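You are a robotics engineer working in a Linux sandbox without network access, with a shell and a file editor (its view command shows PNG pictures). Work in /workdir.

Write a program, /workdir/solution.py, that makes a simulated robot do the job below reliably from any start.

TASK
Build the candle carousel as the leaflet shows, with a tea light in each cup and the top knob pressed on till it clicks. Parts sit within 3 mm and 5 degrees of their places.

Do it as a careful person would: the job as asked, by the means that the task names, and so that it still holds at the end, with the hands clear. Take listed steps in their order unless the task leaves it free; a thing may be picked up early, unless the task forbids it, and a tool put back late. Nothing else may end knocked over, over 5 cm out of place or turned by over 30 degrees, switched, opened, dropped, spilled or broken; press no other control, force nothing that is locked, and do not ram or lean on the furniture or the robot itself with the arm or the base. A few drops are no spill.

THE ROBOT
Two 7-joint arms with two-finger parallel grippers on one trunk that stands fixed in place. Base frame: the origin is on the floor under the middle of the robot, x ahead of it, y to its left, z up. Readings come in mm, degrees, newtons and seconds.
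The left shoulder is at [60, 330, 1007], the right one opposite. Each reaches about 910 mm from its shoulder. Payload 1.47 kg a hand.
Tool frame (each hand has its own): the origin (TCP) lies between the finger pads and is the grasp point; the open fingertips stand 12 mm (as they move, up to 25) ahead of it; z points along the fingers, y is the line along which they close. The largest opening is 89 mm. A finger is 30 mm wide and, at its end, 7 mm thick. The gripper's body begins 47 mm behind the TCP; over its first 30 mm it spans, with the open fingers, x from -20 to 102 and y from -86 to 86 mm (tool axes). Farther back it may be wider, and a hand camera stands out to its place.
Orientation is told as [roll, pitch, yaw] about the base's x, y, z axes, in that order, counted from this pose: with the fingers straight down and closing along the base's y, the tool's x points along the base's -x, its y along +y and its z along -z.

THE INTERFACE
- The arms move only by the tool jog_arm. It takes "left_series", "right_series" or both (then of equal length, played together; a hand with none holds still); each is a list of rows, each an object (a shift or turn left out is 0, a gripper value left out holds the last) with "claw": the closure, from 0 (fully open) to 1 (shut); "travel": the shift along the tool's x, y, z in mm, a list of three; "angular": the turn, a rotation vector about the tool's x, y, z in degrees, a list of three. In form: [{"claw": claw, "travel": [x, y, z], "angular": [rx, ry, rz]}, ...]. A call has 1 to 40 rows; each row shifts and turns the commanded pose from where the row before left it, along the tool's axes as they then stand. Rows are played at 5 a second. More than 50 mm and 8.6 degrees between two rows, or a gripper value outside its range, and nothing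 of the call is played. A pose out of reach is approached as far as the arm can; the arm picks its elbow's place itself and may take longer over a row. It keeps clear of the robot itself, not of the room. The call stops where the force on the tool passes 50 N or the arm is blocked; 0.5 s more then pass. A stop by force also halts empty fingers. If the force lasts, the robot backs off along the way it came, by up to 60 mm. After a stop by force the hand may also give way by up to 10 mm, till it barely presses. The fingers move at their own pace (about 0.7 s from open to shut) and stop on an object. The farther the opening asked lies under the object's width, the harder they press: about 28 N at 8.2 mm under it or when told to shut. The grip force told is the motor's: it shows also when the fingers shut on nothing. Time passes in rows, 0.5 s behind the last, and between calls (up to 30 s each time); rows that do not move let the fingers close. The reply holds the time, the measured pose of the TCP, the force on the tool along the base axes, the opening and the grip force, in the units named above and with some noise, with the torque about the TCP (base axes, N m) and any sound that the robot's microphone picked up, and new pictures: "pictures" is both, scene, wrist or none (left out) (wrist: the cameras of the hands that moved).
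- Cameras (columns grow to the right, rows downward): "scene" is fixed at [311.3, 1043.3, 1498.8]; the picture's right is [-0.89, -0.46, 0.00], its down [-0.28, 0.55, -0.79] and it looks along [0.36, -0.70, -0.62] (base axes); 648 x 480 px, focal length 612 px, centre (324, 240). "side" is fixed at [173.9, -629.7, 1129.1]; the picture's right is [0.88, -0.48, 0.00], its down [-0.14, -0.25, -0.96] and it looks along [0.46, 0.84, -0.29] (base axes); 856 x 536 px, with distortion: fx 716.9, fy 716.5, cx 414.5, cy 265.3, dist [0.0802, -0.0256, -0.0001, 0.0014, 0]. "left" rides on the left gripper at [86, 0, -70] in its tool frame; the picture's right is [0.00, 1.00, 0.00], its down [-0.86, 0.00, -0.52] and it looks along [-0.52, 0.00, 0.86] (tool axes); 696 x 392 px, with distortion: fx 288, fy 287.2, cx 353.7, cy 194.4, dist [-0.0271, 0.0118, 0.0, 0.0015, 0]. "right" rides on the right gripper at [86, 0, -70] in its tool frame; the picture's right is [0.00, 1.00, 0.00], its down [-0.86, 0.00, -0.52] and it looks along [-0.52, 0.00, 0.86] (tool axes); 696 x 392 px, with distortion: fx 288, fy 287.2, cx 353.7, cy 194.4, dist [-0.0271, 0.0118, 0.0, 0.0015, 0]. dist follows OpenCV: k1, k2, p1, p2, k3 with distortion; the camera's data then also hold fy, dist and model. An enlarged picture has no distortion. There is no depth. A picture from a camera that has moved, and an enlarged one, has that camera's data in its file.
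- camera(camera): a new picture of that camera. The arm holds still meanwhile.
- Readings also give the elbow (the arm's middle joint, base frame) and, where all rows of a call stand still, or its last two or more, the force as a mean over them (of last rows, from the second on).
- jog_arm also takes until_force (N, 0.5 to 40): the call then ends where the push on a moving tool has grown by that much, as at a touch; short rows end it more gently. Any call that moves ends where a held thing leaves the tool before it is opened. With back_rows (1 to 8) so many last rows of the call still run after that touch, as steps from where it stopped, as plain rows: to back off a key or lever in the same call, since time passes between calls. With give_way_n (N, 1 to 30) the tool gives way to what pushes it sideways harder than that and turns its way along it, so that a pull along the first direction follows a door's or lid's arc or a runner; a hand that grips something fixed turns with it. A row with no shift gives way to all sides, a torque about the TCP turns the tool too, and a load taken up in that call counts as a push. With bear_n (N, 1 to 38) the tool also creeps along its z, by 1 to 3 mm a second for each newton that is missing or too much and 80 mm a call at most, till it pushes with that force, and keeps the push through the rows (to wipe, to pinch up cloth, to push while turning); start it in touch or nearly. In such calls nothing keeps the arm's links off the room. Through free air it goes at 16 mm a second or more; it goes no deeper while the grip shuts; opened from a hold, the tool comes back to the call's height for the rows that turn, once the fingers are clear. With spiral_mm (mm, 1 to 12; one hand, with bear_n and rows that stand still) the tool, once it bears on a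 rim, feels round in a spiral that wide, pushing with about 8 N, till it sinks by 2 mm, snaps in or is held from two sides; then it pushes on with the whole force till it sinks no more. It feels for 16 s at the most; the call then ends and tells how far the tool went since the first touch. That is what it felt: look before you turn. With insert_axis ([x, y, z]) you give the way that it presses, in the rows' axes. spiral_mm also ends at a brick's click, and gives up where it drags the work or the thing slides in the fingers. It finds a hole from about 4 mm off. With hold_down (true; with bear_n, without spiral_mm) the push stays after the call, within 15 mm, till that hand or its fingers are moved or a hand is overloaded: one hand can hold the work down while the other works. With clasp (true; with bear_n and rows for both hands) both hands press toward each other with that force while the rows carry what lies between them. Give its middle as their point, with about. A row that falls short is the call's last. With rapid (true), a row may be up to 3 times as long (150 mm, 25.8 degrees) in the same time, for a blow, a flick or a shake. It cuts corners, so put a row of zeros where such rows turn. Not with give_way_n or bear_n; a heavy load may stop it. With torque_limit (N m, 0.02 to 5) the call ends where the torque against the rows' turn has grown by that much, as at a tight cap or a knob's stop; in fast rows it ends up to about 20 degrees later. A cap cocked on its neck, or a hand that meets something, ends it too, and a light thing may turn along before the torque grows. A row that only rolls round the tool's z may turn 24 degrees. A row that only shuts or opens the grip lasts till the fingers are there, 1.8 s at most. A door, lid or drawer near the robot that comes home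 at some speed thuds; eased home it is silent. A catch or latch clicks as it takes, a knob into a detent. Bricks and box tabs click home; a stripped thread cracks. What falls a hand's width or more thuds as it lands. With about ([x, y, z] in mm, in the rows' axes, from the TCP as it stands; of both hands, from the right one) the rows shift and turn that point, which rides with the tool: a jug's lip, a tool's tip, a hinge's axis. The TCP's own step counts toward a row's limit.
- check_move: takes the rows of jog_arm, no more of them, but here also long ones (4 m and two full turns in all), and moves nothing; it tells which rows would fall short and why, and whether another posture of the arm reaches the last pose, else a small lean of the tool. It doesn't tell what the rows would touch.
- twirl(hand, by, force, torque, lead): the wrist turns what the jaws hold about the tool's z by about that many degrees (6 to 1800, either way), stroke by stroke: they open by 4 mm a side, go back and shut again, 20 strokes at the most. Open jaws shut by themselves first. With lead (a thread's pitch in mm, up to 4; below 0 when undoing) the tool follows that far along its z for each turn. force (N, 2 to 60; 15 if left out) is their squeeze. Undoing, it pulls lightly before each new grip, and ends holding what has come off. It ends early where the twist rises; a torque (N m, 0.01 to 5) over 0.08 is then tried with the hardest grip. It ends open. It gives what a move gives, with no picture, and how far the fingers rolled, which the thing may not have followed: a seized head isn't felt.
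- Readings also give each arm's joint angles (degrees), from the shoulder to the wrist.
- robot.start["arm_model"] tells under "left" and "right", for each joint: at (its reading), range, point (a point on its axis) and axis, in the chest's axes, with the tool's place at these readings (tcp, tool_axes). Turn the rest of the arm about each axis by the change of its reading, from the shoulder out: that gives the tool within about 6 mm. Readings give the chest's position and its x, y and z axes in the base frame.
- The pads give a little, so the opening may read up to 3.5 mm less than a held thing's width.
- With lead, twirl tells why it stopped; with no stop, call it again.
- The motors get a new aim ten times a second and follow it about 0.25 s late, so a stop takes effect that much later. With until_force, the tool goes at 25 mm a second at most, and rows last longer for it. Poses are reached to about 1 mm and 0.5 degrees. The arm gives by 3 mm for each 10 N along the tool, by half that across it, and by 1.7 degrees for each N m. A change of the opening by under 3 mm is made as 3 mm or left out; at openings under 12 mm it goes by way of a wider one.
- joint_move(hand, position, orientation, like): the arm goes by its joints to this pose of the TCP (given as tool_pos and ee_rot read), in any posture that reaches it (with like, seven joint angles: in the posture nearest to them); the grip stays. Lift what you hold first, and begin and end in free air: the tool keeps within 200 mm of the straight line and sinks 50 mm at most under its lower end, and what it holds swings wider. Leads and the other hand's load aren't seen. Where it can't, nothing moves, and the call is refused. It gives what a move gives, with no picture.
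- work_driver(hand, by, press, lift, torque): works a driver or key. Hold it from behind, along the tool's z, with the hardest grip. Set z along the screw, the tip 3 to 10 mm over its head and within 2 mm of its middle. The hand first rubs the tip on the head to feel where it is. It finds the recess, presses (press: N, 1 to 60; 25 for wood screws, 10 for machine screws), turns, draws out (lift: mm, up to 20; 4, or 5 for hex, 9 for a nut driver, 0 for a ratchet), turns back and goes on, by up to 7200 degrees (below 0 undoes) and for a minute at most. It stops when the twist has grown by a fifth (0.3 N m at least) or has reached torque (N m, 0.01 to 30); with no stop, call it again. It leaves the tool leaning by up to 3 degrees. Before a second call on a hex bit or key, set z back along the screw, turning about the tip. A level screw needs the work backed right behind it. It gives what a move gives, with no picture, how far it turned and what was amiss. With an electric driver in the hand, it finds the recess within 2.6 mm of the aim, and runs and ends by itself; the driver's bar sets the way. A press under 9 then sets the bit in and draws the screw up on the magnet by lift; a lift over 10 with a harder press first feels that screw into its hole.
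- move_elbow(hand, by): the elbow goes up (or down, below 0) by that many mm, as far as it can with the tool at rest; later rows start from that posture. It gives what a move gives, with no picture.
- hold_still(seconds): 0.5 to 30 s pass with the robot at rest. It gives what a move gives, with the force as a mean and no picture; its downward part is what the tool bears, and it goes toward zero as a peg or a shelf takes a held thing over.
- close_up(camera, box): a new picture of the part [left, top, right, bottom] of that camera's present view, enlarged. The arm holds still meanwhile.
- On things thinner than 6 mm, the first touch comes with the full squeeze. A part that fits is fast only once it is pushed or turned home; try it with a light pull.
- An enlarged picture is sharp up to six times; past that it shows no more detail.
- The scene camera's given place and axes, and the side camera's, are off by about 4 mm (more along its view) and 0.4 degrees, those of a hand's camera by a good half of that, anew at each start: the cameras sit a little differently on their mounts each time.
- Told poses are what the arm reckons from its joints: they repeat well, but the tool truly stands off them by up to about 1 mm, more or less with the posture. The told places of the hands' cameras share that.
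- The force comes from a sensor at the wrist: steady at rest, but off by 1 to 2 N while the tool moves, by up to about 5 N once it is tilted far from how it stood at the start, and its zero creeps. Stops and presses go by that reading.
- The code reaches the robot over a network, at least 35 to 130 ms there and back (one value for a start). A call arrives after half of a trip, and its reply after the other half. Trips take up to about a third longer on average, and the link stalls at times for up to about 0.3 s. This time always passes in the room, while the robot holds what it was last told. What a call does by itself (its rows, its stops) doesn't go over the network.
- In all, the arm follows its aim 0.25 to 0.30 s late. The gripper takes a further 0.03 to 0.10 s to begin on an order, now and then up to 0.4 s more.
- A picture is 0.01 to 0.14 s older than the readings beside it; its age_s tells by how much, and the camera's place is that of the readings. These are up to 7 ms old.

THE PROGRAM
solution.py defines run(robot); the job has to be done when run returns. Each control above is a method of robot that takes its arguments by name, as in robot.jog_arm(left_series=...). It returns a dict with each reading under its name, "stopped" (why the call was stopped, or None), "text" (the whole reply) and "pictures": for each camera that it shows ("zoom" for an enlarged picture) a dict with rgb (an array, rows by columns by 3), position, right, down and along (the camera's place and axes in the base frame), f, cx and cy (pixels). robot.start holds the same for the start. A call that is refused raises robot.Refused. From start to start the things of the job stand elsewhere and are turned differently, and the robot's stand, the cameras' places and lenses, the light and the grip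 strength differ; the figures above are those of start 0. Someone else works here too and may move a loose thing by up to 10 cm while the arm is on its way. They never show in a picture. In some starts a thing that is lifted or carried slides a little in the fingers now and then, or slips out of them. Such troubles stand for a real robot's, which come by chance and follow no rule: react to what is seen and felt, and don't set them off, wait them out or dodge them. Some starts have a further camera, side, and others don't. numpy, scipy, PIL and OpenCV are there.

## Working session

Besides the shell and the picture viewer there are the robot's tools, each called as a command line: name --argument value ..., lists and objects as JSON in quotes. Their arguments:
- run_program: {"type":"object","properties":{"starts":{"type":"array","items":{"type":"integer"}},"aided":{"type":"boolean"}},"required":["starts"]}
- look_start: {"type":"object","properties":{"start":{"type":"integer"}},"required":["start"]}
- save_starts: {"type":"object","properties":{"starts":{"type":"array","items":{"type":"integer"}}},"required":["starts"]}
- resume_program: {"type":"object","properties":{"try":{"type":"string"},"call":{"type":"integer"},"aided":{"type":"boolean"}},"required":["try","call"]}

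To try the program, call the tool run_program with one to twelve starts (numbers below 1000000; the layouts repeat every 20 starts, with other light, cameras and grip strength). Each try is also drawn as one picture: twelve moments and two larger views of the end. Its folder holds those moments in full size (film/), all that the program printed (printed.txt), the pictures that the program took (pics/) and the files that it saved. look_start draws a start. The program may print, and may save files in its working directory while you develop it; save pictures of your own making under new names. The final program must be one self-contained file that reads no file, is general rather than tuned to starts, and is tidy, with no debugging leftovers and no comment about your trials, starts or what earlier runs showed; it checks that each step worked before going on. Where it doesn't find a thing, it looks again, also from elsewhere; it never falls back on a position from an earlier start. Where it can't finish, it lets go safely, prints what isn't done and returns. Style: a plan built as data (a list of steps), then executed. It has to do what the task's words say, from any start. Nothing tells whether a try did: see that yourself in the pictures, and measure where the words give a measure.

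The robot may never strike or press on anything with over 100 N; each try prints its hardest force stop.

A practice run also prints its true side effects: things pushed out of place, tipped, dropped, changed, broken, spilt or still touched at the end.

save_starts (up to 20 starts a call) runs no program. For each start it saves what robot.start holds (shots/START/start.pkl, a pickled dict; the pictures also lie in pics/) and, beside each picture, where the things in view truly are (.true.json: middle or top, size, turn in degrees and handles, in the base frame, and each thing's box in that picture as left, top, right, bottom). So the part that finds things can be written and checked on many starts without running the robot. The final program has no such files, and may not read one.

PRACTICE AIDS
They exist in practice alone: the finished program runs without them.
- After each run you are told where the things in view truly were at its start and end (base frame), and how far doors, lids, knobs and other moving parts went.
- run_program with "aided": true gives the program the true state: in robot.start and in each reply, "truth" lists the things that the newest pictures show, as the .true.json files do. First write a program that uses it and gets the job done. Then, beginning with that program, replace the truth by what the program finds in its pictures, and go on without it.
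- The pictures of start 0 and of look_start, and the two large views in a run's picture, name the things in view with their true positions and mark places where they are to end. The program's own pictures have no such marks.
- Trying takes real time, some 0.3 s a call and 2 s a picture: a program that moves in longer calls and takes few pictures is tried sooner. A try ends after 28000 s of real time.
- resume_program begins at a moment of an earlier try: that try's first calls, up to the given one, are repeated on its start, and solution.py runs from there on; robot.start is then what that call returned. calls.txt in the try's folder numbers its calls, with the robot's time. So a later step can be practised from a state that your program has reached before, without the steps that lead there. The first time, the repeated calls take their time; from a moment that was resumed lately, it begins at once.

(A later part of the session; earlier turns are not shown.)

run_program --starts '[22,26,27,28,29,30,31,32,33,34,35,36]'

```text
start 22: the program ran to its end; ended at 975 s after 718 calls; force stops 0; side effects: none; picture: runs/018_start22/film.png
truly, at the start (base frame, mm): carousel post middle [795.0, 95.0, 823.0], turned -90.0 degrees; wooden tree middle [795.0, 17.0, 760.0], turned -90.0 degrees; wooden tree middle [795.0, -47.0, 760.0], turned -90.0 degrees; candle cup middle [705.0, 100.0, 732.0], turned -90.0 degrees; tea light middle [615.0, 100.0, 734.0], turned -90.0 degrees; candle cup middle [705.0, 25.0, 732.0], turned -90.0 degrees; tea light middle [615.0, 25.0, 734.0], turned -90.0 degrees; candle cup middle [705.0, -50.0, 732.0], turned -90.0 degrees; tea light middle [615.0, -50.0, 734.0], turned -90.0 degrees; candle cup middle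 [705.0, -125.0, 732.0], turned -90.0 degrees; tea light middle [615.0, -125.0, 734.0], turned -90.0 degrees; fan hub middle [695.0, 605.0, 745.0], turned -90.0 degrees; fan blade middle [618.0, 395.0, 742.0], turned 0.0 degrees; fan blade middle [618.0, 463.0, 742.0], turned 0.0 degrees; fan blade middle [618.0, 531.0, 742.0], turned 0.0 degrees; fan blade middle [748.0, 395.0, 742.0], turned 0.0 degrees
truly, at the end (base frame, mm): carousel post middle [725.0, 251.0, 827.0], turned -83.0 degrees; wooden tree middle [725.0, 176.0, 766.0], turned -52.0 degrees; wooden tree middle [725.0, 325.0, 766.0], turned -95.0 degrees; candle cup middle [771.0, 205.0, 745.0], turned 31.0 degrees; tea light middle [771.0, 205.0, 748.0], turned -166.0 degrees; candle cup middle [771.0, 296.0, 745.0], turned -47.0 degrees; tea light middle [771.0, 296.0, 748.0], turned -53.0 degrees; candle cup middle [681.0, 205.0, 745.0], turned -52.0 degrees; tea light middle [681.0, 205.0, 748.0], turned -51.0 degrees; candle cup middle [681.0, 296.0, 745.0], turned -38.0 degrees; tea light middle [681.0, 295.0, 748.0], turned -59.0 degrees; fan hub middle [725.0, 251.0, 906.0], turned -150.0 degrees; fan blade middle [666.0, 285.0, 915.0], turned 150.0 degrees; fan blade middle [666.0, 217.0, 915.0], turned -150.0 degrees; fan blade middle [726.0, 319.0, 915.0], turned 90.0 degrees; fan blade middle [784.0, 216.0, 915.0], turned -30.0 degrees
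[835] inspect: a tea light is not in its seat
[846] fit tea light 4: no tea light is found that the hand has room to take
[868] fit tea light 4: no tea light is found that the hand has room to take
[890] fit tea light 4: no tea light is found that the hand has room to take
[912] fit tea light 4: no tea light is found that the hand has room to take
[934] fit tea light 4: no tea light is found that the hand has room to take
[953] fit tea light 4: no tea light is found that the hand has room to take
[953] Not done: fit tea light 4, fit hub 1, fit blade 1, fit blade 2, fit blade 3, fit blade 4, fit blade 5, fit blade 6, fit knob 1, press knob 1, inspect, withdraw

start 26: the program ran to its end; ended at 802 s after 579 calls; force stops 0; side effects: none; picture: runs/018_start26/film.png
truly, at the start (base frame, mm): carousel post middle [795.0, 95.0, 823.0], turned -90.0 degrees; wooden tree middle [795.0, 17.0, 760.0], turned -90.0 degrees; wooden tree middle [795.0, -47.0, 760.0], turned -90.0 degrees; candle cup middle [705.0, 100.0, 732.0], turned -90.0 degrees; tea light middle [615.0, 100.0, 734.0], turned -90.0 degrees; candle cup middle [705.0, 25.0, 732.0], turned -90.0 degrees; tea light middle [615.0, 25.0, 734.0], turned -90.0 degrees; candle cup middle [705.0, -50.0, 732.0], turned -90.0 degrees; tea light middle [615.0, -50.0, 734.0], turned -90.0 degrees; candle cup middle [705.0, -125.0, 732.0], turned -90.0 degrees; tea light middle [615.0, -125.0, 734.0], turned -90.0 degrees; fan hub middle [695.0, 605.0, 745.0], turned -90.0 degrees; fan blade middle [618.0, 395.0, 742.0], turned 0.0 degrees; fan blade middle [618.0, 463.0, 742.0], turned 0.0 degrees; fan blade middle [618.0, 531.0, 742.0], turned 0.0 degrees; fan blade middle [748.0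, 395.0, 742.0], turned 0.0 degrees
truly, at the end (base frame, mm): carousel post middle [725.0, 250.0, 827.0], turned -86.0 degrees; wooden tree middle [725.0, 176.0, 766.0], turned -52.0 degrees; wooden tree middle [726.0, 325.0, 766.0], turned -96.0 degrees; candle cup middle [771.0, 205.0, 745.0], turned 31.0 degrees; tea light middle [771.0, 206.0, 748.0], turned 3.0 degrees; candle cup middle [771.0, 295.0, 745.0], turned -52.0 degrees; tea light middle [772.0, 296.0, 748.0], turned -57.0 degrees; candle cup middle [681.0, 205.0, 745.0], turned -62.0 degrees; tea light middle [681.0, 205.0, 748.0], turned -43.0 degrees; candle cup middle [681.0, 296.0, 745.0], turned -39.0 degrees; tea light middle [682.0, 296.0, 748.0], turned -59.0 degrees; fan hub middle [725.0, 250.0, 906.0], turned 155.0 degrees; fan blade middle [663.0, 279.0, 915.0], turned 155.0 degrees; fan blade middle [669.0, 211.0, 915.0], turned -145.0 degrees; fan blade middle [719.0, 318.0, 915.0], turned 95.0 degrees; fan blade middle [787.0, 221.0, 915.0], turned -25.0 degrees
[802] The carousel is built, and its knob has clicked.

start 27: the program ran to its end; ended at 254 s after 162 calls; force stops 0; side effects: none; picture: runs/018_start27/film.png
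truly, at the start (base frame, mm): carousel post middle [795.0, 95.0, 823.0], turned -90.0 degrees; wooden tree middle [795.0, 17.0, 760.0], turned -90.0 degrees; wooden tree middle [795.0, -47.0, 760.0], turned -90.0 degrees; candle cup middle [705.0, 100.0, 732.0], turned -90.0 degrees; tea light middle [615.0, 100.0, 734.0], turned -90.0 degrees; candle cup middle [705.0, 25.0, 732.0], turned -90.0 degrees; tea light middle [615.0, 25.0, 734.0], turned -90.0 degrees; candle cup middle [705.0, -50.0, 732.0], turned -90.0 degrees; tea light middle [615.0, -50.0, 734.0], turned -90.0 degrees; candle cup middle [705.0, -125.0, 732.0], turned -90.0 degrees; tea light middle [615.0, -125.0, 734.0], turned -90.0 degrees; fan hub middle [695.0, 605.0, 745.0], turned -90.0 degrees; fan blade middle [618.0, 395.0, 742.0], turned 0.0 degrees; fan blade middle [618.0, 463.0, 742.0], turned 0.0 degrees; fan blade middle [618.0, 531.0, 742.0], turned 0.0 degrees; fan blade middle [748.0, 395.0, 742.0], turned 0.0 degrees
truly, at the end (base frame, mm): carousel post middle [725.0, 250.0, 827.0], turned -85.0 degrees; wooden tree middle [725.0, 175.0, 766.0], turned -52.0 degrees; wooden tree middle [725.0, 324.0, 766.0], turned -95.0 degrees; candle cup middle [771.0, 204.0, 745.0], turned 31.0 degrees; tea light middle [615.0, 100.0, 734.0], turned -90.0 degrees; candle cup middle [705.0, 25.0, 732.0], turned -70.0 degrees; tea light middle [615.0, 25.0, 734.0], turned -90.0 degrees; candle cup middle [705.0, -50.0, 732.0], turned -90.0 degrees; tea light middle [615.0, -50.0, 734.0], turned -90.0 degrees; candle cup middle [705.0, -125.0, 732.0], turned -90.0 degrees; tea light middle [615.0, -125.0, 734.0], turned -90.0 degrees; fan hub middle [695.0, 605.0, 745.0], turned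 -90.0 degrees; fan blade middle [618.0, 395.0, 742.0], turned 0.0 degrees; fan blade middle [618.0, 463.0, 742.0], turned 0.0 degrees; fan blade middle [618.0, 531.0, 742.0], turned 0.0 degrees; fan blade middle [748.0, 395.0, 742.0], turned 0.0 degrees
[210] fit cup 2: no free way for the hand
[210] fit cup 2: no free way for the hand
[210] fit cup 2: no free way for the hand
[210] fit cup 2: no free way for the hand
[210] fit cup 2: no free way for the hand
[210] fit cup 2: no free way for the hand
[210] Not done: fit cup 2, fit cup 3, fit cup 4, fit tea light 1, fit tea light 2, fit tea light 3, fit tea light 4, fit hub 1, fit blade 1, fit blade 2, fit blade 3, fit blade 4, fit blade 5, fit blade 6, fit knob 1, press knob 1, inspect, withdraw

start 28: the program ran to its end; ended at 820 s after 612 calls; force stops 0; side effects: none; picture: runs/018_start28/film.png
truly, at the start (base frame, mm): carousel post middle [795.0, 95.0, 823.0], turned -90.0 degrees; wooden tree middle [795.0, 17.0, 760.0], turned -90.0 degrees; wooden tree middle [795.0, -47.0, 760.0], turned -90.0 degrees; candle cup middle [705.0, 100.0, 732.0], turned -90.0 degrees; tea light middle [615.0, 100.0, 734.0], turned -90.0 degrees; candle cup middle [705.0, 25.0, 732.0], turned -90.0 degrees; tea light middle [615.0, 25.0, 734.0], turned -90.0 degrees; candle cup middle [705.0, -50.0, 732.0], turned -90.0 degrees; tea light middle [615.0, -50.0, 734.0], turned -90.0 degrees; candle cup middle [705.0, -125.0, 732.0], turned -90.0 degrees; tea light middle [615.0, -125.0, 734.0], turned -90.0 degrees; fan hub middle [695.0, 605.0, 745.0], turned -90.0 degrees; fan blade middle [618.0, 395.0, 742.0], turned 0.0 degrees; fan blade middle [618.0, 463.0, 742.0], turned 0.0 degrees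; fan blade middle [618.0, 531.0, 742.0], turned 0.0 degrees; fan blade middle [748.0, 395.0, 742.0], turned 0.0 degrees
truly, at the end (base frame, mm): carousel post middle [726.0, 250.0, 827.0], turned -91.0 degrees; wooden tree middle [725.0, 176.0, 766.0], turned -52.0 degrees; wooden tree middle [726.0, 324.0, 766.0], turned -91.0 degrees; candle cup middle [771.0, 205.0, 745.0], turned 34.0 degrees; tea light middle [772.0, 205.0, 748.0], turned 2.0 degrees; candle cup middle [771.0, 295.0, 745.0], turned 6.0 degrees; tea light middle [772.0, 295.0, 748.0], turned -58.0 degrees; candle cup middle [681.0, 205.0, 745.0], turned -63.0 degrees; tea light middle [682.0, 205.0, 748.0], turned -43.0 degrees; candle cup middle [681.0, 296.0, 745.0], turned -38.0 degrees; tea light middle [682.0, 295.0, 748.0], turned -59.0 degrees; fan hub middle [726.0, 250.0, 906.0], turned 154.0 degrees; fan blade middle [664.0, 280.0, 915.0], turned 154.0 degrees; fan blade middle [669.0, 211.0, 915.0], turned -146.0 degrees; fan blade middle [721.0, 318.0, 915.0], turned 94.0 degrees; fan blade middle [787.0, 220.0, 915.0], turned -26.0 degrees
[193] fit cup 2: the cup is no longer where it was
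[820] The carousel is built, and its knob has clicked.

start 29: the program ran to its end; ended at 780 s after 577 calls; force stops 0; side effects: none; picture: runs/018_start29/film.png
truly, at the start (base frame, mm): carousel post middle [795.0, 95.0, 823.0], turned -90.0 degrees; wooden tree middle [795.0, 17.0, 760.0], turned -90.0 degrees; wooden tree middle [795.0, -47.0, 760.0], turned -90.0 degrees; candle cup middle [705.0, 100.0, 732.0], turned -90.0 degrees; tea light middle [615.0, 100.0, 734.0], turned -90.0 degrees; candle cup middle [705.0, 25.0, 732.0], turned -90.0 degrees; tea light middle [615.0, 25.0, 734.0], turned -90.0 degrees; candle cup middle [705.0, -50.0, 732.0], turned -90.0 degrees; tea light middle [615.0, -50.0, 734.0], turned -90.0 degrees; candle cup middle [705.0, -125.0, 732.0], turned -90.0 degrees; tea light middle [615.0, -125.0, 734.0], turned -90.0 degrees; fan hub middle [695.0, 605.0, 745.0], turned -90.0 degrees; fan blade middle [618.0, 395.0, 742.0], turned 0.0 degrees; fan blade middle [618.0, 463.0, 742.0], turned 0.0 degrees; fan blade middle [618.0, 531.0, 742.0], turned 0.0 degrees; fan blade middle [748.0, 395.0, 742.0], turned 0.0 degrees
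truly, at the end (base frame, mm): carousel post middle [725.0, 250.0, 827.0], turned -78.0 degrees; wooden tree middle [725.0, 176.0, 766.0], turned -52.0 degrees; wooden tree middle [726.0, 324.0, 766.0], turned -95.0 degrees; candle cup middle [771.0, 205.0, 745.0], turned 31.0 degrees; tea light middle [771.0, 205.0, 748.0], turned 3.0 degrees; candle cup middle [771.0, 295.0, 745.0], turned -56.0 degrees; tea light middle [771.0, 295.0, 748.0], turned -56.0 degrees; candle cup middle [680.0, 204.0, 745.0], turned -63.0 degrees; tea light middle [681.0, 204.0, 748.0], turned -39.0 degrees; candle cup middle [681.0, 295.0, 745.0], turned -31.0 degrees; tea light middle [682.0, 295.0, 748.0], turned -67.0 degrees; fan hub middle [725.0, 249.0, 906.0], turned 154.0 degrees; fan blade middle [664.0, 279.0, 915.0], turned 154.0 degrees; fan blade middle [669.0, 211.0, 915.0], turned -146.0 degrees; fan blade middle [721.0, 318.0, 915.0], turned 94.0 degrees; fan blade middle [787.0, 219.0, 915.0], turned -26.0 degrees
[780] The carousel is built, and its knob has clicked.

start 30: the program ran to its end; ended at 819 s after 578 calls; force stops 0; side effects: none; picture: runs/018_start30/film.png
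truly, at the start (base frame, mm): carousel post middle [795.0, 95.0, 823.0], turned -90.0 degrees; wooden tree middle [795.0, 17.0, 760.0], turned -90.0 degrees; wooden tree middle [795.0, -47.0, 760.0], turned -90.0 degrees; candle cup middle [705.0, 100.0, 732.0], turned -90.0 degrees; tea light middle [615.0, 100.0, 734.0], turned -90.0 degrees; candle cup middle [705.0, 25.0, 732.0], turned -90.0 degrees; tea light middle [615.0, 25.0, 734.0], turned -90.0 degrees; candle cup middle [705.0, -50.0, 732.0], turned -90.0 degrees; tea light middle [615.0, -50.0, 734.0], turned -90.0 degrees; candle cup middle [705.0, -125.0, 732.0], turned -90.0 degrees; tea light middle [615.0, -125.0, 734.0], turned -90.0 degrees; fan hub middle [695.0, 605.0, 745.0], turned -90.0 degrees; fan blade middle [618.0, 395.0, 742.0], turned 0.0 degrees; fan blade middle [618.0, 463.0, 742.0], turned 0.0 degrees; fan blade middle [618.0, 531.0, 742.0], turned 0.0 degrees; fan blade middle [748.0, 395.0, 742.0], turned 0.0 degrees
truly, at the end (base frame, mm): carousel post middle [725.0, 250.0, 827.0], turned -75.0 degrees; wooden tree middle [726.0, 176.0, 766.0], turned -52.0 degrees; wooden tree middle [725.0, 324.0, 766.0], turned -95.0 degrees; candle cup middle [771.0, 205.0, 745.0], turned 35.0 degrees; tea light middle [772.0, 205.0, 748.0], turned 2.0 degrees; candle cup middle [771.0, 296.0, 745.0], turned -47.0 degrees; tea light middle [772.0, 296.0, 748.0], turned -53.0 degrees; candle cup middle [681.0, 205.0, 745.0], turned -65.0 degrees; tea light middle [682.0, 205.0, 748.0], turned -40.0 degrees; candle cup middle [681.0, 296.0, 745.0], turned -38.0 degrees; tea light middle [681.0, 296.0, 748.0], turned -61.0 degrees; fan hub middle [725.0, 250.0, 906.0], turned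 155.0 degrees; fan blade middle [664.0, 280.0, 915.0], turned 155.0 degrees; fan blade middle [669.0, 211.0, 915.0], turned -145.0 degrees; fan blade middle [720.0, 318.0, 915.0], turned 95.0 degrees; fan blade middle [787.0, 221.0, 915.0], turned -25.0 degrees
[819] The carousel is built, and its knob has clicked.

start 31: the program ran to its end; ended at 811 s after 578 calls; force stops 0; side effects: none; picture: runs/018_start31/film.png
truly, at the start (base frame, mm): carousel post middle [795.0, 95.0, 823.0], turned -90.0 degrees; wooden tree middle [795.0, 17.0, 760.0], turned -90.0 degrees; wooden tree middle [795.0, -47.0, 760.0], turned -90.0 degrees; candle cup middle [705.0, 100.0, 732.0], turned -90.0 degrees; tea light middle [615.0, 100.0, 734.0], turned -90.0 degrees; candle cup middle [705.0, 25.0, 732.0], turned -90.0 degrees; tea light middle [615.0, 25.0, 734.0], turned -90.0 degrees; candle cup middle [705.0, -50.0, 732.0], turned -90.0 degrees; tea light middle [615.0, -50.0, 734.0], turned -90.0 degrees; candle cup middle [705.0, -125.0, 732.0], turned -90.0 degrees; tea light middle [615.0, -125.0, 734.0], turned -90.0 degrees; fan hub middle [695.0, 605.0, 745.0], turned -90.0 degrees; fan blade middle [618.0, 395.0, 742.0], turned 0.0 degrees; fan blade middle [618.0, 463.0, 742.0], turned 0.0 degrees; fan blade middle [618.0, 531.0, 742.0], turned 0.0 degrees; fan blade middle [748.0, 395.0, 742.0], turned 0.0 degrees
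truly, at the end (base frame, mm): carousel post middle [726.0, 250.0, 827.0], turned -85.0 degrees; wooden tree middle [726.0, 176.0, 766.0], turned -52.0 degrees; wooden tree middle [726.0, 324.0, 766.0], turned -95.0 degrees; candle cup middle [772.0, 206.0, 745.0], turned 35.0 degrees; tea light middle [772.0, 206.0, 748.0], turned 2.0 degrees; candle cup middle [771.0, 296.0, 745.0], turned -58.0 degrees; tea light middle [772.0, 296.0, 748.0], turned -46.0 degrees; candle cup middle [681.0, 205.0, 745.0], turned -63.0 degrees; tea light middle [682.0, 205.0, 748.0], turned -39.0 degrees; candle cup middle [681.0, 295.0, 745.0], turned -38.0 degrees; tea light middle [682.0, 295.0, 748.0], turned -55.0 degrees; fan hub middle [726.0, 250.0, 906.0], turned -147.0 degrees; fan blade middle [665.0, 282.0, 915.0], turned 153.0 degrees; fan blade middle [668.0, 214.0, 915.0], turned -147.0 degrees; fan blade middle [723.0, 319.0, 915.0], turned 93.0 degrees; fan blade middle [787.0, 219.0, 915.0], turned -27.0 degrees
[811] The carousel is built, and its knob has clicked.

start 32: the program ran to its end; ended at 778 s after 577 calls; force stops 0; side effects: none; picture: runs/018_start32/film.png
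truly, at the start (base frame, mm): carousel post middle [795.0, 95.0, 823.0], turned -90.0 degrees; wooden tree middle [795.0, 17.0, 760.0], turned -90.0 degrees; wooden tree middle [795.0, -47.0, 760.0], turned -90.0 degrees; candle cup middle [705.0, 100.0, 732.0], turned -90.0 degrees; tea light middle [615.0, 100.0, 734.0], turned -90.0 degrees; candle cup middle [705.0, 25.0, 732.0], turned -90.0 degrees; tea light middle [615.0, 25.0, 734.0], turned -90.0 degrees; candle cup middle [705.0, -50.0, 732.0], turned -90.0 degrees; tea light middle [615.0, -50.0, 734.0], turned -90.0 degrees; candle cup middle [705.0, -125.0, 732.0], turned -90.0 degrees; tea light middle [615.0, -125.0, 734.0], turned -90.0 degrees; fan hub middle [695.0, 605.0, 745.0], turned -90.0 degrees; fan blade middle [618.0, 395.0, 742.0], turned 0.0 degrees; fan blade middle [618.0, 463.0, 742.0], turned 0.0 degrees; fan blade middle [618.0, 531.0, 742.0], turned 0.0 degrees; fan blade middle [748.0, 395.0, 742.0], turned 0.0 degrees
truly, at the end (base frame, mm): carousel post middle [726.0, 250.0, 827.0], turned -86.0 degrees; wooden tree middle [725.0, 176.0, 766.0], turned -56.0 degrees; wooden tree middle [726.0, 324.0, 766.0], turned -96.0 degrees; candle cup middle [771.0, 205.0, 745.0], turned 27.0 degrees; tea light middle [772.0, 205.0, 748.0], turned 2.0 degrees; candle cup middle [772.0, 295.0, 745.0], turned -56.0 degrees; tea light middle [772.0, 295.0, 748.0], turned -54.0 degrees; candle cup middle [681.0, 205.0, 745.0], turned -63.0 degrees; tea light middle [682.0, 205.0, 748.0], turned -43.0 degrees; candle cup middle [681.0, 295.0, 745.0], turned -49.0 degrees; tea light middle [682.0, 295.0, 748.0], turned -55.0 degrees; fan hub middle [726.0, 250.0, 906.0], turned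 -149.0 degrees; fan blade middle [666.0, 283.0, 915.0], turned 151.0 degrees; fan blade middle [667.0, 215.0, 915.0], turned -149.0 degrees; fan blade middle [725.0, 319.0, 915.0], turned 91.0 degrees; fan blade middle [786.0, 217.0, 915.0], turned -29.0 degrees
[778] The carousel is built, and its knob has clicked.

start 33: the program ran to its end; ended at 826 s after 579 calls; force stops 0; side effects: none; picture: runs/018_start33/film.png
truly, at the start (base frame, mm): carousel post middle [795.0, 95.0, 823.0], turned -90.0 degrees; wooden tree middle [795.0, 17.0, 760.0], turned -90.0 degrees; wooden tree middle [795.0, -47.0, 760.0], turned -90.0 degrees; candle cup middle [705.0, 100.0, 732.0], turned -90.0 degrees; tea light middle [615.0, 100.0, 734.0], turned -90.0 degrees; candle cup middle [705.0, 25.0, 732.0], turned -90.0 degrees; tea light middle [615.0, 25.0, 734.0], turned -90.0 degrees; candle cup middle [705.0, -50.0, 732.0], turned -90.0 degrees; tea light middle [615.0, -50.0, 734.0], turned -90.0 degrees; candle cup middle [705.0, -125.0, 732.0], turned -90.0 degrees; tea light middle [615.0, -125.0, 734.0], turned -90.0 degrees; fan hub middle [695.0, 605.0, 745.0], turned -90.0 degrees; fan blade middle [618.0, 395.0, 742.0], turned 0.0 degrees; fan blade middle [618.0, 463.0, 742.0], turned 0.0 degrees; fan blade middle [618.0, 531.0, 742.0], turned 0.0 degrees; fan blade middle [748.0, 395.0, 742.0], turned 0.0 degrees
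truly, at the end (base frame, mm): carousel post middle [726.0, 250.0, 827.0], turned -85.0 degrees; wooden tree middle [726.0, 176.0, 766.0], turned -52.0 degrees; wooden tree middle [726.0, 324.0, 766.0], turned -95.0 degrees; candle cup middle [771.0, 205.0, 745.0], turned 30.0 degrees; tea light middle [771.0, 205.0, 748.0], turned 3.0 degrees; candle cup middle [772.0, 295.0, 745.0], turned -48.0 degrees; tea light middle [772.0, 295.0, 748.0], turned -50.0 degrees; candle cup middle [681.0, 205.0, 745.0], turned -53.0 degrees; tea light middle [682.0, 205.0, 748.0], turned -47.0 degrees; candle cup middle [681.0, 295.0, 745.0], turned -38.0 degrees; tea light middle [682.0, 295.0, 748.0], turned -59.0 degrees; fan hub middle [726.0, 250.0, 906.0], turned -146.0 degrees; fan blade middle [665.0, 280.0, 915.0], turned 154.0 degrees; fan blade middle [669.0, 212.0, 915.0], turned -146.0 degrees; fan blade middle [722.0, 318.0, 915.0], turned 94.0 degrees; fan blade middle [788.0, 220.0, 915.0], turned -26.0 degrees
[826] The carousel is built, and its knob has clicked.

start 34: the program ran to its end; ended at 359 s after 306 calls; force stops 0; side effects: none; picture: runs/018_start34/film.png
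truly, at the start (base frame, mm): carousel post middle [795.0, 95.0, 823.0], turned -90.0 degrees; wooden tree middle [795.0, 17.0, 760.0], turned -90.0 degrees; wooden tree middle [795.0, -47.0, 760.0], turned -90.0 degrees; candle cup middle [705.0, 100.0, 732.0], turned -90.0 degrees; tea light middle [615.0, 100.0, 734.0], turned -90.0 degrees; candle cup middle [705.0, 25.0, 732.0], turned -90.0 degrees; tea light middle [615.0, 25.0, 734.0], turned -90.0 degrees; candle cup middle [705.0, -50.0, 732.0], turned -90.0 degrees; tea light middle [615.0, -50.0, 734.0], turned -90.0 degrees; candle cup middle [705.0, -125.0, 732.0], turned -90.0 degrees; tea light middle [615.0, -125.0, 734.0], turned -90.0 degrees; fan hub middle [695.0, 605.0, 745.0], turned -90.0 degrees; fan blade middle [618.0, 395.0, 742.0], turned 0.0 degrees; fan blade middle [618.0, 463.0, 742.0], turned 0.0 degrees; fan blade middle [618.0, 531.0, 742.0], turned 0.0 degrees; fan blade middle [748.0, 395.0, 742.0], turned 0.0 degrees
truly, at the end (base frame, mm): carousel post middle [725.0, 250.0, 827.0], turned -79.0 degrees; wooden tree middle [725.0, 176.0, 766.0], turned -52.0 degrees; wooden tree middle [725.0, 324.0, 766.0], turned -95.0 degrees; candle cup middle [711.0, 104.0, 732.0], turned -88.0 degrees; tea light middle [615.0, 100.0, 734.0], turned -90.0 degrees; candle cup middle [705.0, 25.0, 732.0], turned -90.0 degrees; tea light middle [615.0, 25.0, 734.0], turned -90.0 degrees; candle cup middle [705.0, -50.0, 732.0], turned -90.0 degrees; tea light middle [615.0, -50.0, 734.0], turned -90.0 degrees; candle cup middle [705.0, -125.0, 732.0], turned -90.0 degrees; tea light middle [615.0, -125.0, 734.0], turned -90.0 degrees; fan hub middle [695.0, 605.0, 745.0], turned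 -90.0 degrees; fan blade middle [618.0, 395.0, 742.0], turned 0.0 degrees; fan blade middle [618.0, 463.0, 742.0], turned 0.0 degrees; fan blade middle [618.0, 531.0, 742.0], turned 0.0 degrees; fan blade middle [748.0, 395.0, 742.0], turned 0.0 degrees
[168] fit cup 1: the cup is not between the fingers
[202] fit cup 1: the cup is not between the fingers
[239] fit cup 1: the cup is not between the fingers
[276] fit cup 1: the cup is not between the fingers
[315] fit cup 1: the cup is not between the fingers
[356] fit cup 1: the cup is not between the fingers
[356] Not done: fit cup 1, fit cup 2, fit cup 3, fit cup 4, fit tea light 1, fit tea light 2, fit tea light 3, fit tea light 4, fit hub 1, fit blade 1, fit blade 2, fit blade 3, fit blade 4, fit blade 5, fit blade 6, fit knob 1, press knob 1, inspect, withdraw

start 35: the program ran to its end; ended at 240 s after 162 calls; force stops 0; side effects: none; picture: runs/018_start35/film.png
truly, at the start (base frame, mm): carousel post middle [795.0, 95.0, 823.0], turned -90.0 degrees; wooden tree middle [795.0, 17.0, 760.0], turned -90.0 degrees; wooden tree middle [795.0, -47.0, 760.0], turned -90.0 degrees; candle cup middle [705.0, 100.0, 732.0], turned -90.0 degrees; tea light middle [615.0, 100.0, 734.0], turned -90.0 degrees; candle cup middle [705.0, 25.0, 732.0], turned -90.0 degrees; tea light middle [615.0, 25.0, 734.0], turned -90.0 degrees; candle cup middle [705.0, -50.0, 732.0], turned -90.0 degrees; tea light middle [615.0, -50.0, 734.0], turned -90.0 degrees; candle cup middle [705.0, -125.0, 732.0], turned -90.0 degrees; tea light middle [615.0, -125.0, 734.0], turned -90.0 degrees; fan hub middle [695.0, 605.0, 745.0], turned -90.0 degrees; fan blade middle [618.0, 395.0, 742.0], turned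 0.0 degrees; fan blade middle [618.0, 463.0, 742.0], turned 0.0 degrees; fan blade middle [618.0, 531.0, 742.0], turned 0.0 degrees; fan blade middle [748.0, 395.0, 742.0], turned 0.0 degrees
truly, at the end (base frame, mm): carousel post middle [724.0, 250.0, 827.0], turned -82.0 degrees; wooden tree middle [725.0, 176.0, 766.0], turned -48.0 degrees; wooden tree middle [725.0, 324.0, 766.0], turned -99.0 degrees; candle cup middle [771.0, 205.0, 745.0], turned -53.0 degrees; tea light middle [615.0, 100.0, 734.0], turned -90.0 degrees; candle cup middle [706.0, 25.0, 732.0], turned -70.0 degrees; tea light middle [615.0, 25.0, 734.0], turned -90.0 degrees; candle cup middle [705.0, -50.0, 732.0], turned -90.0 degrees; tea light middle [615.0, -50.0, 734.0], turned -90.0 degrees; candle cup middle [705.0, -125.0, 732.0], turned -90.0 degrees; tea light middle [615.0, -125.0, 734.0], turned -90.0 degrees; fan hub middle [695.0, 605.0, 745.0], turned -90.0 degrees; fan blade middle [618.0, 395.0, 742.0], turned 0.0 degrees; fan blade middle [618.0, 463.0, 742.0], turned 0.0 degrees; fan blade middle [618.0, 531.0, 742.0], turned 0.0 degrees; fan blade middle [748.0, 395.0, 742.0], turned 0.0 degrees
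[196] fit cup 2: no free way for the hand
[196] fit cup 2: no free way for the hand
[196] fit cup 2: no free way for the hand
[196] fit cup 2: no free way for the hand
[196] fit cup 2: no free way for the hand
[196] fit cup 2: no free way for the hand
[196] Not done: fit cup 2, fit cup 3, fit cup 4, fit tea light 1, fit tea light 2, fit tea light 3, fit tea light 4, fit hub 1, fit blade 1, fit blade 2, fit blade 3, fit blade 4, fit blade 5, fit blade 6, fit knob 1, press knob 1, inspect, withdraw

start 36: the program ran to its end; ended at 848 s after 626 calls; force stops 0; side effects: none; picture: runs/018_start36/film.png
truly, at the start (base frame, mm): carousel post middle [795.0, 95.0, 823.0], turned -90.0 degrees; wooden tree middle [795.0, 17.0, 760.0], turned -90.0 degrees; wooden tree middle [795.0, -47.0, 760.0], turned -90.0 degrees; candle cup middle [705.0, 100.0, 732.0], turned -90.0 degrees; tea light middle [615.0, 100.0, 734.0], turned -90.0 degrees; candle cup middle [705.0, 25.0, 732.0], turned -90.0 degrees; tea light middle [615.0, 25.0, 734.0], turned -90.0 degrees; candle cup middle [705.0, -50.0, 732.0], turned -90.0 degrees; tea light middle [615.0, -50.0, 734.0], turned -90.0 degrees; candle cup middle [705.0, -125.0, 732.0], turned -90.0 degrees; tea light middle [615.0, -125.0, 734.0], turned -90.0 degrees; fan hub middle [695.0, 605.0, 745.0], turned -90.0 degrees; fan blade middle [618.0, 395.0, 742.0], turned 0.0 degrees; fan blade middle [618.0, 463.0, 742.0], turned 0.0 degrees; fan blade middle [618.0, 531.0, 742.0], turned 0.0 degrees; fan blade middle [748.0, 395.0, 742.0], turned 0.0 degrees
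truly, at the end (base frame, mm): carousel post middle [725.0, 249.0, 827.0], turned -72.0 degrees; wooden tree middle [725.0, 175.0, 766.0], turned -50.0 degrees; wooden tree middle [726.0, 324.0, 766.0], turned -95.0 degrees; candle cup middle [771.0, 204.0, 745.0], turned 26.0 degrees; tea light middle [772.0, 204.0, 748.0], turned -2.0 degrees; candle cup middle [771.0, 294.0, 745.0], turned -56.0 degrees; tea light middle [772.0, 294.0, 748.0], turned -58.0 degrees; candle cup middle [681.0, 204.0, 745.0], turned -48.0 degrees; tea light middle [681.0, 204.0, 748.0], turned -48.0 degrees; candle cup middle [681.0, 295.0, 745.0], turned -39.0 degrees; tea light middle [682.0, 294.0, 748.0], turned -62.0 degrees; fan hub middle [726.0, 249.0, 906.0], turned -151.0 degrees; fan blade middle [667.0, 284.0, 915.0], turned 149.0 degrees; fan blade middle [665.0, 216.0, 915.0], turned -151.0 degrees; fan blade middle [727.0, 317.0, 915.0], turned 89.0 degrees; fan blade middle [784.0, 214.0, 915.0], turned -31.0 degrees
[466] fit tea light 4: stopped in row 3 (left hand): the held thing left the tool; the commanded pose is now the measured one
[848] The carousel is built, and its knob has clicked.
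```

```bash
cd /workdir/runs; echo == 34; awk '/PICK cup/{p=1} p' 018_start34/out.txt | grep -v "see#.*\(check\|search\)" | cut -c1-200 | head -24; echo == 27;  grep -v "see#.*\(check\|search\)" 018_start27/out.txt | cut -c1-200 | tail -22; echo == 22; awk '/PICK knob/{p=1} p' 018_start22/out.txt | grep "see#.*\(check\|search\)" | grep -v None | head -18 | sed -E 's/^.*see#//; s/ d \[[^]]*\]//' | cut -c1-170; echo == 36; grep -n -B8 -A14 "left the tool" 018_start36/out.txt | grep -v "see#.*check" | cut -c1-200 | head -30; grep "search" 018_start36/out.txt | tail -3 | cut -c1-200
```

```text
== 34
[ 148.2 #111] PICK cup [699.   99.5 731.7] (0,)
[ 148.2 #111]     route to [699.   99.5 806.8 -43.8   0.    0. ] [14. 14.] 0.6s
[ 158.4 #116]     see#47 pick cup q=0.64 at [704.6 100.5 733.1] lean 0.2 d [ 3.3  4.6  1.3 -0.   0.2 -0. ]
[ 161.5 #118]     lower 8 N met False z 763.1 gap -0.0 side [-0.2 -0.1] F [0.  0.2 0.2] w 60.5
[ 162.6 #120]     see#48 pick cup q=0.58 at [705.1 100.1 733.9] lean 0.4 d [ 0.7  0.   0.8 -0.   0.2 -0. ]
[ 167.6 #123] PRINT fit cup 1: the cup is not between the fingers
[ 167.6 #123]     route to [ 599.9  279.8 1006.9    0.    31.     0. ] [14.] 0.1s
[ 173.2 #147] PICK cup [698.9 100.3 732.9] (0,)
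[ 173.2 #147]     route to [698.9 100.3 808.  -43.8   0.    0. ] [14. 14.] 0.1s
[ 193.1 #152]     see#70 pick cup q=0.65 at [704.5 100.3 733.4] lean 0.5 d [ 4.1  3.9  0.5 -0.   0.1  0. ]
[ 196.2 #154]     lower 8 N met False z 763.4 gap -0.1 side [ 0.5 -0.7] F [-0.2  0.   0.2] w 60.5
[ 197.3 #156]     see#71 pick cup q=0.58 at [704.8  99.8 733.9] lean 0.6 d [ 0.6 -0.2  0.5  0.   0.1 -0. ]
[ 202.3 #159] PRINT fit cup 1: the cup is not between the fingers
[ 202.3 #159]     route to [ 599.9  279.8 1006.9    0.    31.     0. ] [11.7] 0.2s
[ 208.1 #183] PICK cup [698.5 100.1 732.9] (0,)
[ 208.1 #183]     route to [698.5 100.1 808.  -43.8   0.    0. ] [14. 14.] 0.2s
[ 229.5 #188]     see#93 pick cup q=0.66 at [704.2 100.  733.3] lean 0.7 d [ 4.2  3.8  0.4 -0.   0.1  0. ]
[ 233.0 #190]     lower 8 N met False z 763.6 gap 0.2 side [ 0.5 -0.3] F [ 0.1 -0.2  0.2] w 60.5
[ 234.2 #192]     see#94 pick cup q=0.58 at [704.4  99.6 733.8] lean 0.7 d [ 0.5 -0.2  0.4 -0.   0.1 -0. ]
[ 238.9 #195] PRINT fit cup 1: the cup is not between the fingers
[ 238.9 #195]     route to [ 599.9  279.8 1006.9    0.    31.     0. ] [12.1] 0.2s
[ 244.7 #219] PICK cup [699.8 100.6 732.8] (0,)
[ 244.7 #219]     route to [699.8 100.6 807.9 -43.7   0.    0. ] [14. 14.] 0.2s
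[ 266.8 #224]     see#116 pick cup q=0.65 at [705.2 100.9 733.1] lean 0.7 d [ 3.7  4.   0.3  0.   0.  -0. ]
== 27
[ 187.0 #139]     see#53 place cup q=0.75 at [770.5 204.1 740.1] lean 0.6 d [-0.1 -0.6  1.2 -0.2  0.5  0. ] seat-off [ 0.5 -0.2  1.2] lean 0.5 yaw 0.0
[ 187.0 #139] PICK cup [704.2  25.5 726.5] (8,)
[ 187.0 #139]     route to [705.5  24.1 803.1 -45.3   8.    0. ] [10.9 14. ] 0.5s
[ 199.3 #144]     see#54 pick cup q=0.64 at [704.7  25.4 726.4] lean 0.1 d [ 0.5  0.3 -0.1 -0.   0.1 -0. ]
[ 202.4 #146]     lower 8 N met False z 757.5 gap -0.5 side [-0.3 -0.1] F [0.5 0.4 0.5] w 60.1
[ 203.5 #148]     see#55 pick cup q=0.62 at [704.9  25.1 726.7] lean 0.2 d [ 0.3 -0.   0.2 -0.   0.2 -0. ]
[ 205.7 #149]     grip 33.5 -> 41.6 F 27.3
[ 209.7 #153]     see#56 pick cup held q=0.65 at [705.1  25.7 771. ] lean 0.6 d [-0.4  0.  -0.5  0.1  0.4 -0. ]
[ 209.7 #153] PRINT fit cup 2: no free way for the hand
[ 209.7 #153] PRINT fit cup 2: no free way for the hand
[ 209.7 #153] PRINT fit cup 2: no free way for the hand
[ 209.7 #153] PRINT fit cup 2: no free way for the hand
[ 209.7 #153] PRINT fit cup 2: no free way for the hand
[ 209.7 #153] PRINT fit cup 2: no free way for the hand
[ 209.7 #153] PRINT Not done: fit cup 2, fit cup 3, fit cup 4, fit tea light 1, fit tea light 2, fit tea light 3, fit tea light 4, fit hub 1, fit blade 1, fit blade 2, fit blade 3, fit blade 4, fit bl
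[ 209.7 #153]     route to [706.4  24.5 783.1 -25.1   8.7  -0.1] [14.] 0.3s
[ 242.3 #156]     see#57 approach cup held q=0.64 at [704.9  25.2 751.4] lean 0.6 d [-0.1  0.   0.1 -0.   0.3 -0. ]
[ 242.3 #156]   INSERT cup [706.3  24.5 758.  -25.4   9.   -0. ] pad 6.2
[ 247.3 #159]     lower 5 N met True z 757.5 gap -0.5 side [0.2 0. ] F [0.3 0.3 0.7] w 41.6
[ 247.3 #159]   INSERTED cup
[ 249.8 #161]     route to [ 539.9  280.  1047.     0.    31.     0. ] [14.] 0.2s
[ 253.8 #162] END cpu 298
== 22
158 check base q=0.74 at [723.6 249.1 743.7] lean 0.2
160 check tree q=0.57 at [724.8 323.3 743.8] lean 0.2 seat-off [0.4 0.2 0.1] lean 0.2 yaw -0.0
161 check tree q=0.48 at [723.5 174.4 744.1] lean 0.1 seat-off [ 0.6 -0.7  0.3] lean 0.1 yaw -0.0
165 check cup q=0.81 at [679.1 203.8 740. ] lean 0.1 seat-off [ 0.9 -0.7  1.1] lean 0.2 yaw 0.0
167 check tea light q=0.86 at [679.7 203.5 742. ] lean 0.3 seat-off [ 0.6 -0.3  0.6] lean 0.2 yaw 0.0
169 check tea light q=0.71 at [770.6 296.5 742.8] lean 11.5 seat-off [0.5 1.5 1.7] lean 11.7 yaw -0.0
170 check hub q=0.63 at [724.2 248.7 899.4] lean 1.4 seat-off [ 0.4 -1.2 -0.1] lean 1.4 yaw -60.7
171 check blade q=0.66 at [697.8 233.8 912.7] lean 2.7 seat-off [ 0.5  0.1 -1.2] lean 3.7 yaw 0.3
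172 check blade q=0.54 at [698.2 264.  913.3] lean 1.9 seat-off [ 0.5  0.3 -1. ] lean 3.4 yaw 0.5
173 check blade q=0.48 at [751.8 262.6 911.7] lean 4.6 seat-off [ 0.8 -0.8 -1.3] lean 4.7 yaw 0.9
174 check blade q=0.63 at [725.1 277.9 913.4] lean 1.5 seat-off [-0.6  0.1 -0.3] lean 2.8 yaw 1.3
175 check blade q=0.51 at [723.9 218.  912.4] lean 3.1 seat-off [ 0.6  0.1 -0.7] lean 2.2 yaw 0.6
176 check blade q=0.51 at [751.  232.7 912.1] lean 3.6 seat-off [ 0.9  0.2 -0.5] lean 2.1 yaw 0.6
177 check knob q=0.59 at [723.9 248.9 914.2] lean 2.2 seat-off [-0.7  0.   0.8] lean 0.8 yaw -0.0
179 check base q=0.79 at [723.6 249.1 743.8] lean 0.2
181 check tree q=0.58 at [724.7 323.3 744. ] lean 0.1 seat-off [0.2 0.2 0.3] lean 0.2 yaw -0.0
182 check tree q=0.63 at [723.4 174.5 744.2] lean 0.2 seat-off [ 0.7 -0.6  0.3] lean 0.0 yaw 0.0
186 check cup q=0.77 at [679.2 203.9 740.1] lean 0.3 seat-off [ 1.1 -0.7  1.1] lean 0.5 yaw 0.0
== 36
187-[ 445.1 #318]     see#96 place cup q=0.71 at [682.1 204.4 740.6] lean 0.4 d [ 0.5  0.2  0.5 -0.  -0.  -0. ] seat-off [ 1.  -0.5  0.5] lean 0.1 yaw 0.0
188-[ 445.1 #319]     see#97 place tea light q=0.85 at [682.8 204.  742.5] lean 0.5 d [ 0.6 -0.5  0.5 -0.1  0.  -0. ] seat-off [ 0.7 -0.4  0.5] lean 0.1 yaw 0.0
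189-[ 445.1 #319] PICK tea light [ 614.3 -128.7  728.8] (4,)
190-[ 445.1 #319]     route to [ 615.  -129.3  808.2  -39.6    4.     0. ] [ 8.9 14. ] 0.2s
191-[ 457.3 #324]     see#98 pick tea light q=0.72 at [ 615.1 -125.7  727.8] lean 0.4 d [-1.3  2.8 -1.  -0.1  0.1 -0. ]
192-[ 460.1 #326]     lower 8 N met False z 762.4 gap 0.3 side [0.8 0. ] F [-0.4 -0.4  0.2] w 54.8
193-[ 461.3 #328]     see#99 pick tea light q=0.68 at [ 615.3 -125.2  727.9] lean 0.4 d [-0.1  0.5  0.1 -0.   0.1 -0. ]
194-[ 463.3 #329]     grip 28.6 -> 37.2 F 24.2
195:[ 466.0 #331]       STOPPED stopped in row 3 (left hand): the held thing left the tool; the commanded pose is now the measured one
196:[ 466.0 #331] PRINT fit tea light 4: stopped in row 3 (left hand): the held thing left the tool; the commanded pose is now the measured one
197-[ 466.0 #331]     route to [ 599.8  280.1 1007.     0.    31.     0. ] [14.] 0.1s
[  10.9 #33]     see#24 search knob q=None at [861.2   9.4 727.9] lean 0.0 d [0. 0. 0. 0. 0. 0.]
[  10.9 #34]     see#25 search knob q=None at [665.2 599.4 727.9] lean 0.0 d [0. 0. 0. 0. 0. 0.]
[ 472.6 #355]     see#120 search tea light q=0.62 at [ 613.1 -129.1  728.8] lean 0.9 d [-0.1  2.3  1.7 -0.9 -0.1 -0. ]
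```

```bash
cd /workdir/dev; python summ.py 018 | grep -v PRINT; grep -h -A3 "lower \(15\|28\|40\) N" ../runs/018*/out.txt | grep "lower" | cut -c1-130
```

```text
018_start36 [ 466.0 #331]       STOPPED stopped in row 3 (left hand): the held thing left the tool; the commanded pose is now the measured one
post 12 jams 0 second 0 gap [0.4 0.6 1. ] []
tree 25 jams 1 second 6 gap [-0.2  0.5  4.6] [[5.2, 0.8], [8.9, 4.6], [5.5, 0.7], [5.9, 0.8], [10.6, 10.4, 'J'], [6.2, 1.2]]
cup 40 jams 0 second 15 gap [-0.5  0.6  2.1] [[3.8, 1.6], [3.2, 1.9], [3.0, 2.1], [2.0, 1.8], [2.0, 1.9], [1.6, 1.4], [2.3, 0.1], [1.7, 1.7], [2.8, 1.8], [3.2, 1.6], [1.5, 1.5], [1.8, 0.2], [4.0, 0.6], [3.2, 2.0]]
tea light 36 jams 0 second 3 gap [0.4 1.9 2.9] [[9.9, 2.4], [9.2, 2.4], [10.3, 1.7]]
hub 9 jams 0 second 0 gap [-1.2 -0.7 -0.1] []
blade 54 jams 0 second 0 gap [-1.6 -0.1  1.3] []
knob 9 jams 0 second 0 gap [3.7 5.3 7.7] []
placed post 30 med [-0.2  0.2  0.5  0.3  0. ] max [0.8 1.2 1.1 0.5 0. ] norm max 1.7
placed tree 24 med [0.1 0.1 0.5 0.2 0. ] max [0.3 0.4 0.9 0.4 0. ] norm max 0.9
placed cup 110 med [ 0.5 -0.1  0.5  0.1  0. ] max [1.5 2.  1.4 1.2 0. ] norm max 2.7
placed tea light 36 med [0.6 0.  0.6 0.1 0. ] max [0.8 0.7 0.8 0.9 0. ] norm max 1.1
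placed hub 135 med [  0.1  -0.1  -0.8   0.6 -58.9] max [ 1.   1.3  1.8  1.8 61.7] norm max 2.2
placed blade 54 med [ 0.5 -0.1  0.   1.9 -0.2] max [1.  0.8 1.  3.6 1.7] norm max 1.3
placed knob 9 med [-0.3  0.2  2.7  0.8  0. ] max [1.8 0.9 3.  1.5 0. ] norm max 3.0
approach blade held 0.53/0.55; approach cup held 0.50/0.51; approach hub held 0.59/0.60; approach knob held 0.53/0.54; approach post held 0.62/0.63; approach tea light held 0.65/0.67; approach tree held 0.54/0.55; check base 0.71/0.73; check blade 0.42/0.50; check cup 0.08/0.59; check hub 0.62/0.63; check knob 0.54/0.56; check post 0.61/0.61; check tea light 0.59/0.61; check tree 0.48/0.56; find_base base 0.74/0.74; pick blade 0.59/0.63; pick blade held 0.60/0.61; pick cup 0.04/0.58; pick cup held 0.49/0.56; pick hub 0.73/0.74; pick hub held 0.66/0.67; pick knob 0.63/0.64; pick knob held 0.59/0.59; pick post 0.57/0.60; pick post held 0.58/0.60; pick tea light 0.64/0.66; pick tea light held 0.58/0.60; pick tree 0.51/0.52; pick tree held 0.57/0.58; place base 0.64/0.69; place blade 0.55/0.58; place cup 0.52/0.55; place hub 0.44/0.55; place knob 0.45/0.59; place post 0.65/0.65; place tea light 0.67/0.73; place tree 0.55/0.58
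[ 828.7 #548]     lower 15 N met True z 960.9 gap 22.4 side [1.1 0.3] F [-0.2  0.   1.1] w 0.0
[ 787.7 #553]     lower 15 N met True z 960.9 gap 22.3 side [1.1 0.1] F [ 0.6 -0.4  1.4] w 0.0
[ 804.1 #585]     lower 15 N met True z 962.1 gap 23.0 side [0.3 0.1] F [-0.5  0.3  1.8] w 0.0
[ 807.1 #586]     lower 28 N met True z 961.2 gap 40.3 side [3.4 1.2] F [-0.5  0.5  3.3] w 0.0
[ 764.2 #550]     lower 15 N met True z 962.3 gap 23.2 side [ 0.7 -0.2] F [0.2 0.3 1.4] w 0.0
[ 767.1 #551]     lower 28 N met True z 961.1 gap 40.2 side [4.7 0.8] F [0.  0.8 2.9] w 0.0
[ 804.2 #552]     lower 15 N met True z 959.4 gap 22.1 side [0.8 0.2] F [-0.3 -0.4  0.9] w 0.0
[ 795.8 #552]     lower 15 N met True z 960.9 gap 22.3 side [1.1 0.7] F [-0.2 -0.2  1.2] w 0.0
[ 761.8 #550]     lower 15 N met True z 962.2 gap 22.8 side [0.7 0.3] F [-0.2  0.5  0.7] w 0.0
[ 764.8 #551]     lower 28 N met True z 961.4 gap 40.2 side [4.6 1.9] F [-0.6  0.4  2.5] w 0.0
[ 807.4 #552]     lower 15 N met True z 962.1 gap 23.2 side [1.1 0.4] F [ 0.1 -0.7  2.6] w 0.0
[ 810.4 #553]     lower 28 N met True z 960.8 gap 40.1 side [4.9 1.2] F [ 0.  -0.6  3.3] w 0.0
[ 834.7 #600]     lower 15 N met True z 961.4 gap 22.1 side [0.7 0.9] F [ 0.  -0.8  1.2] w 0.0
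```

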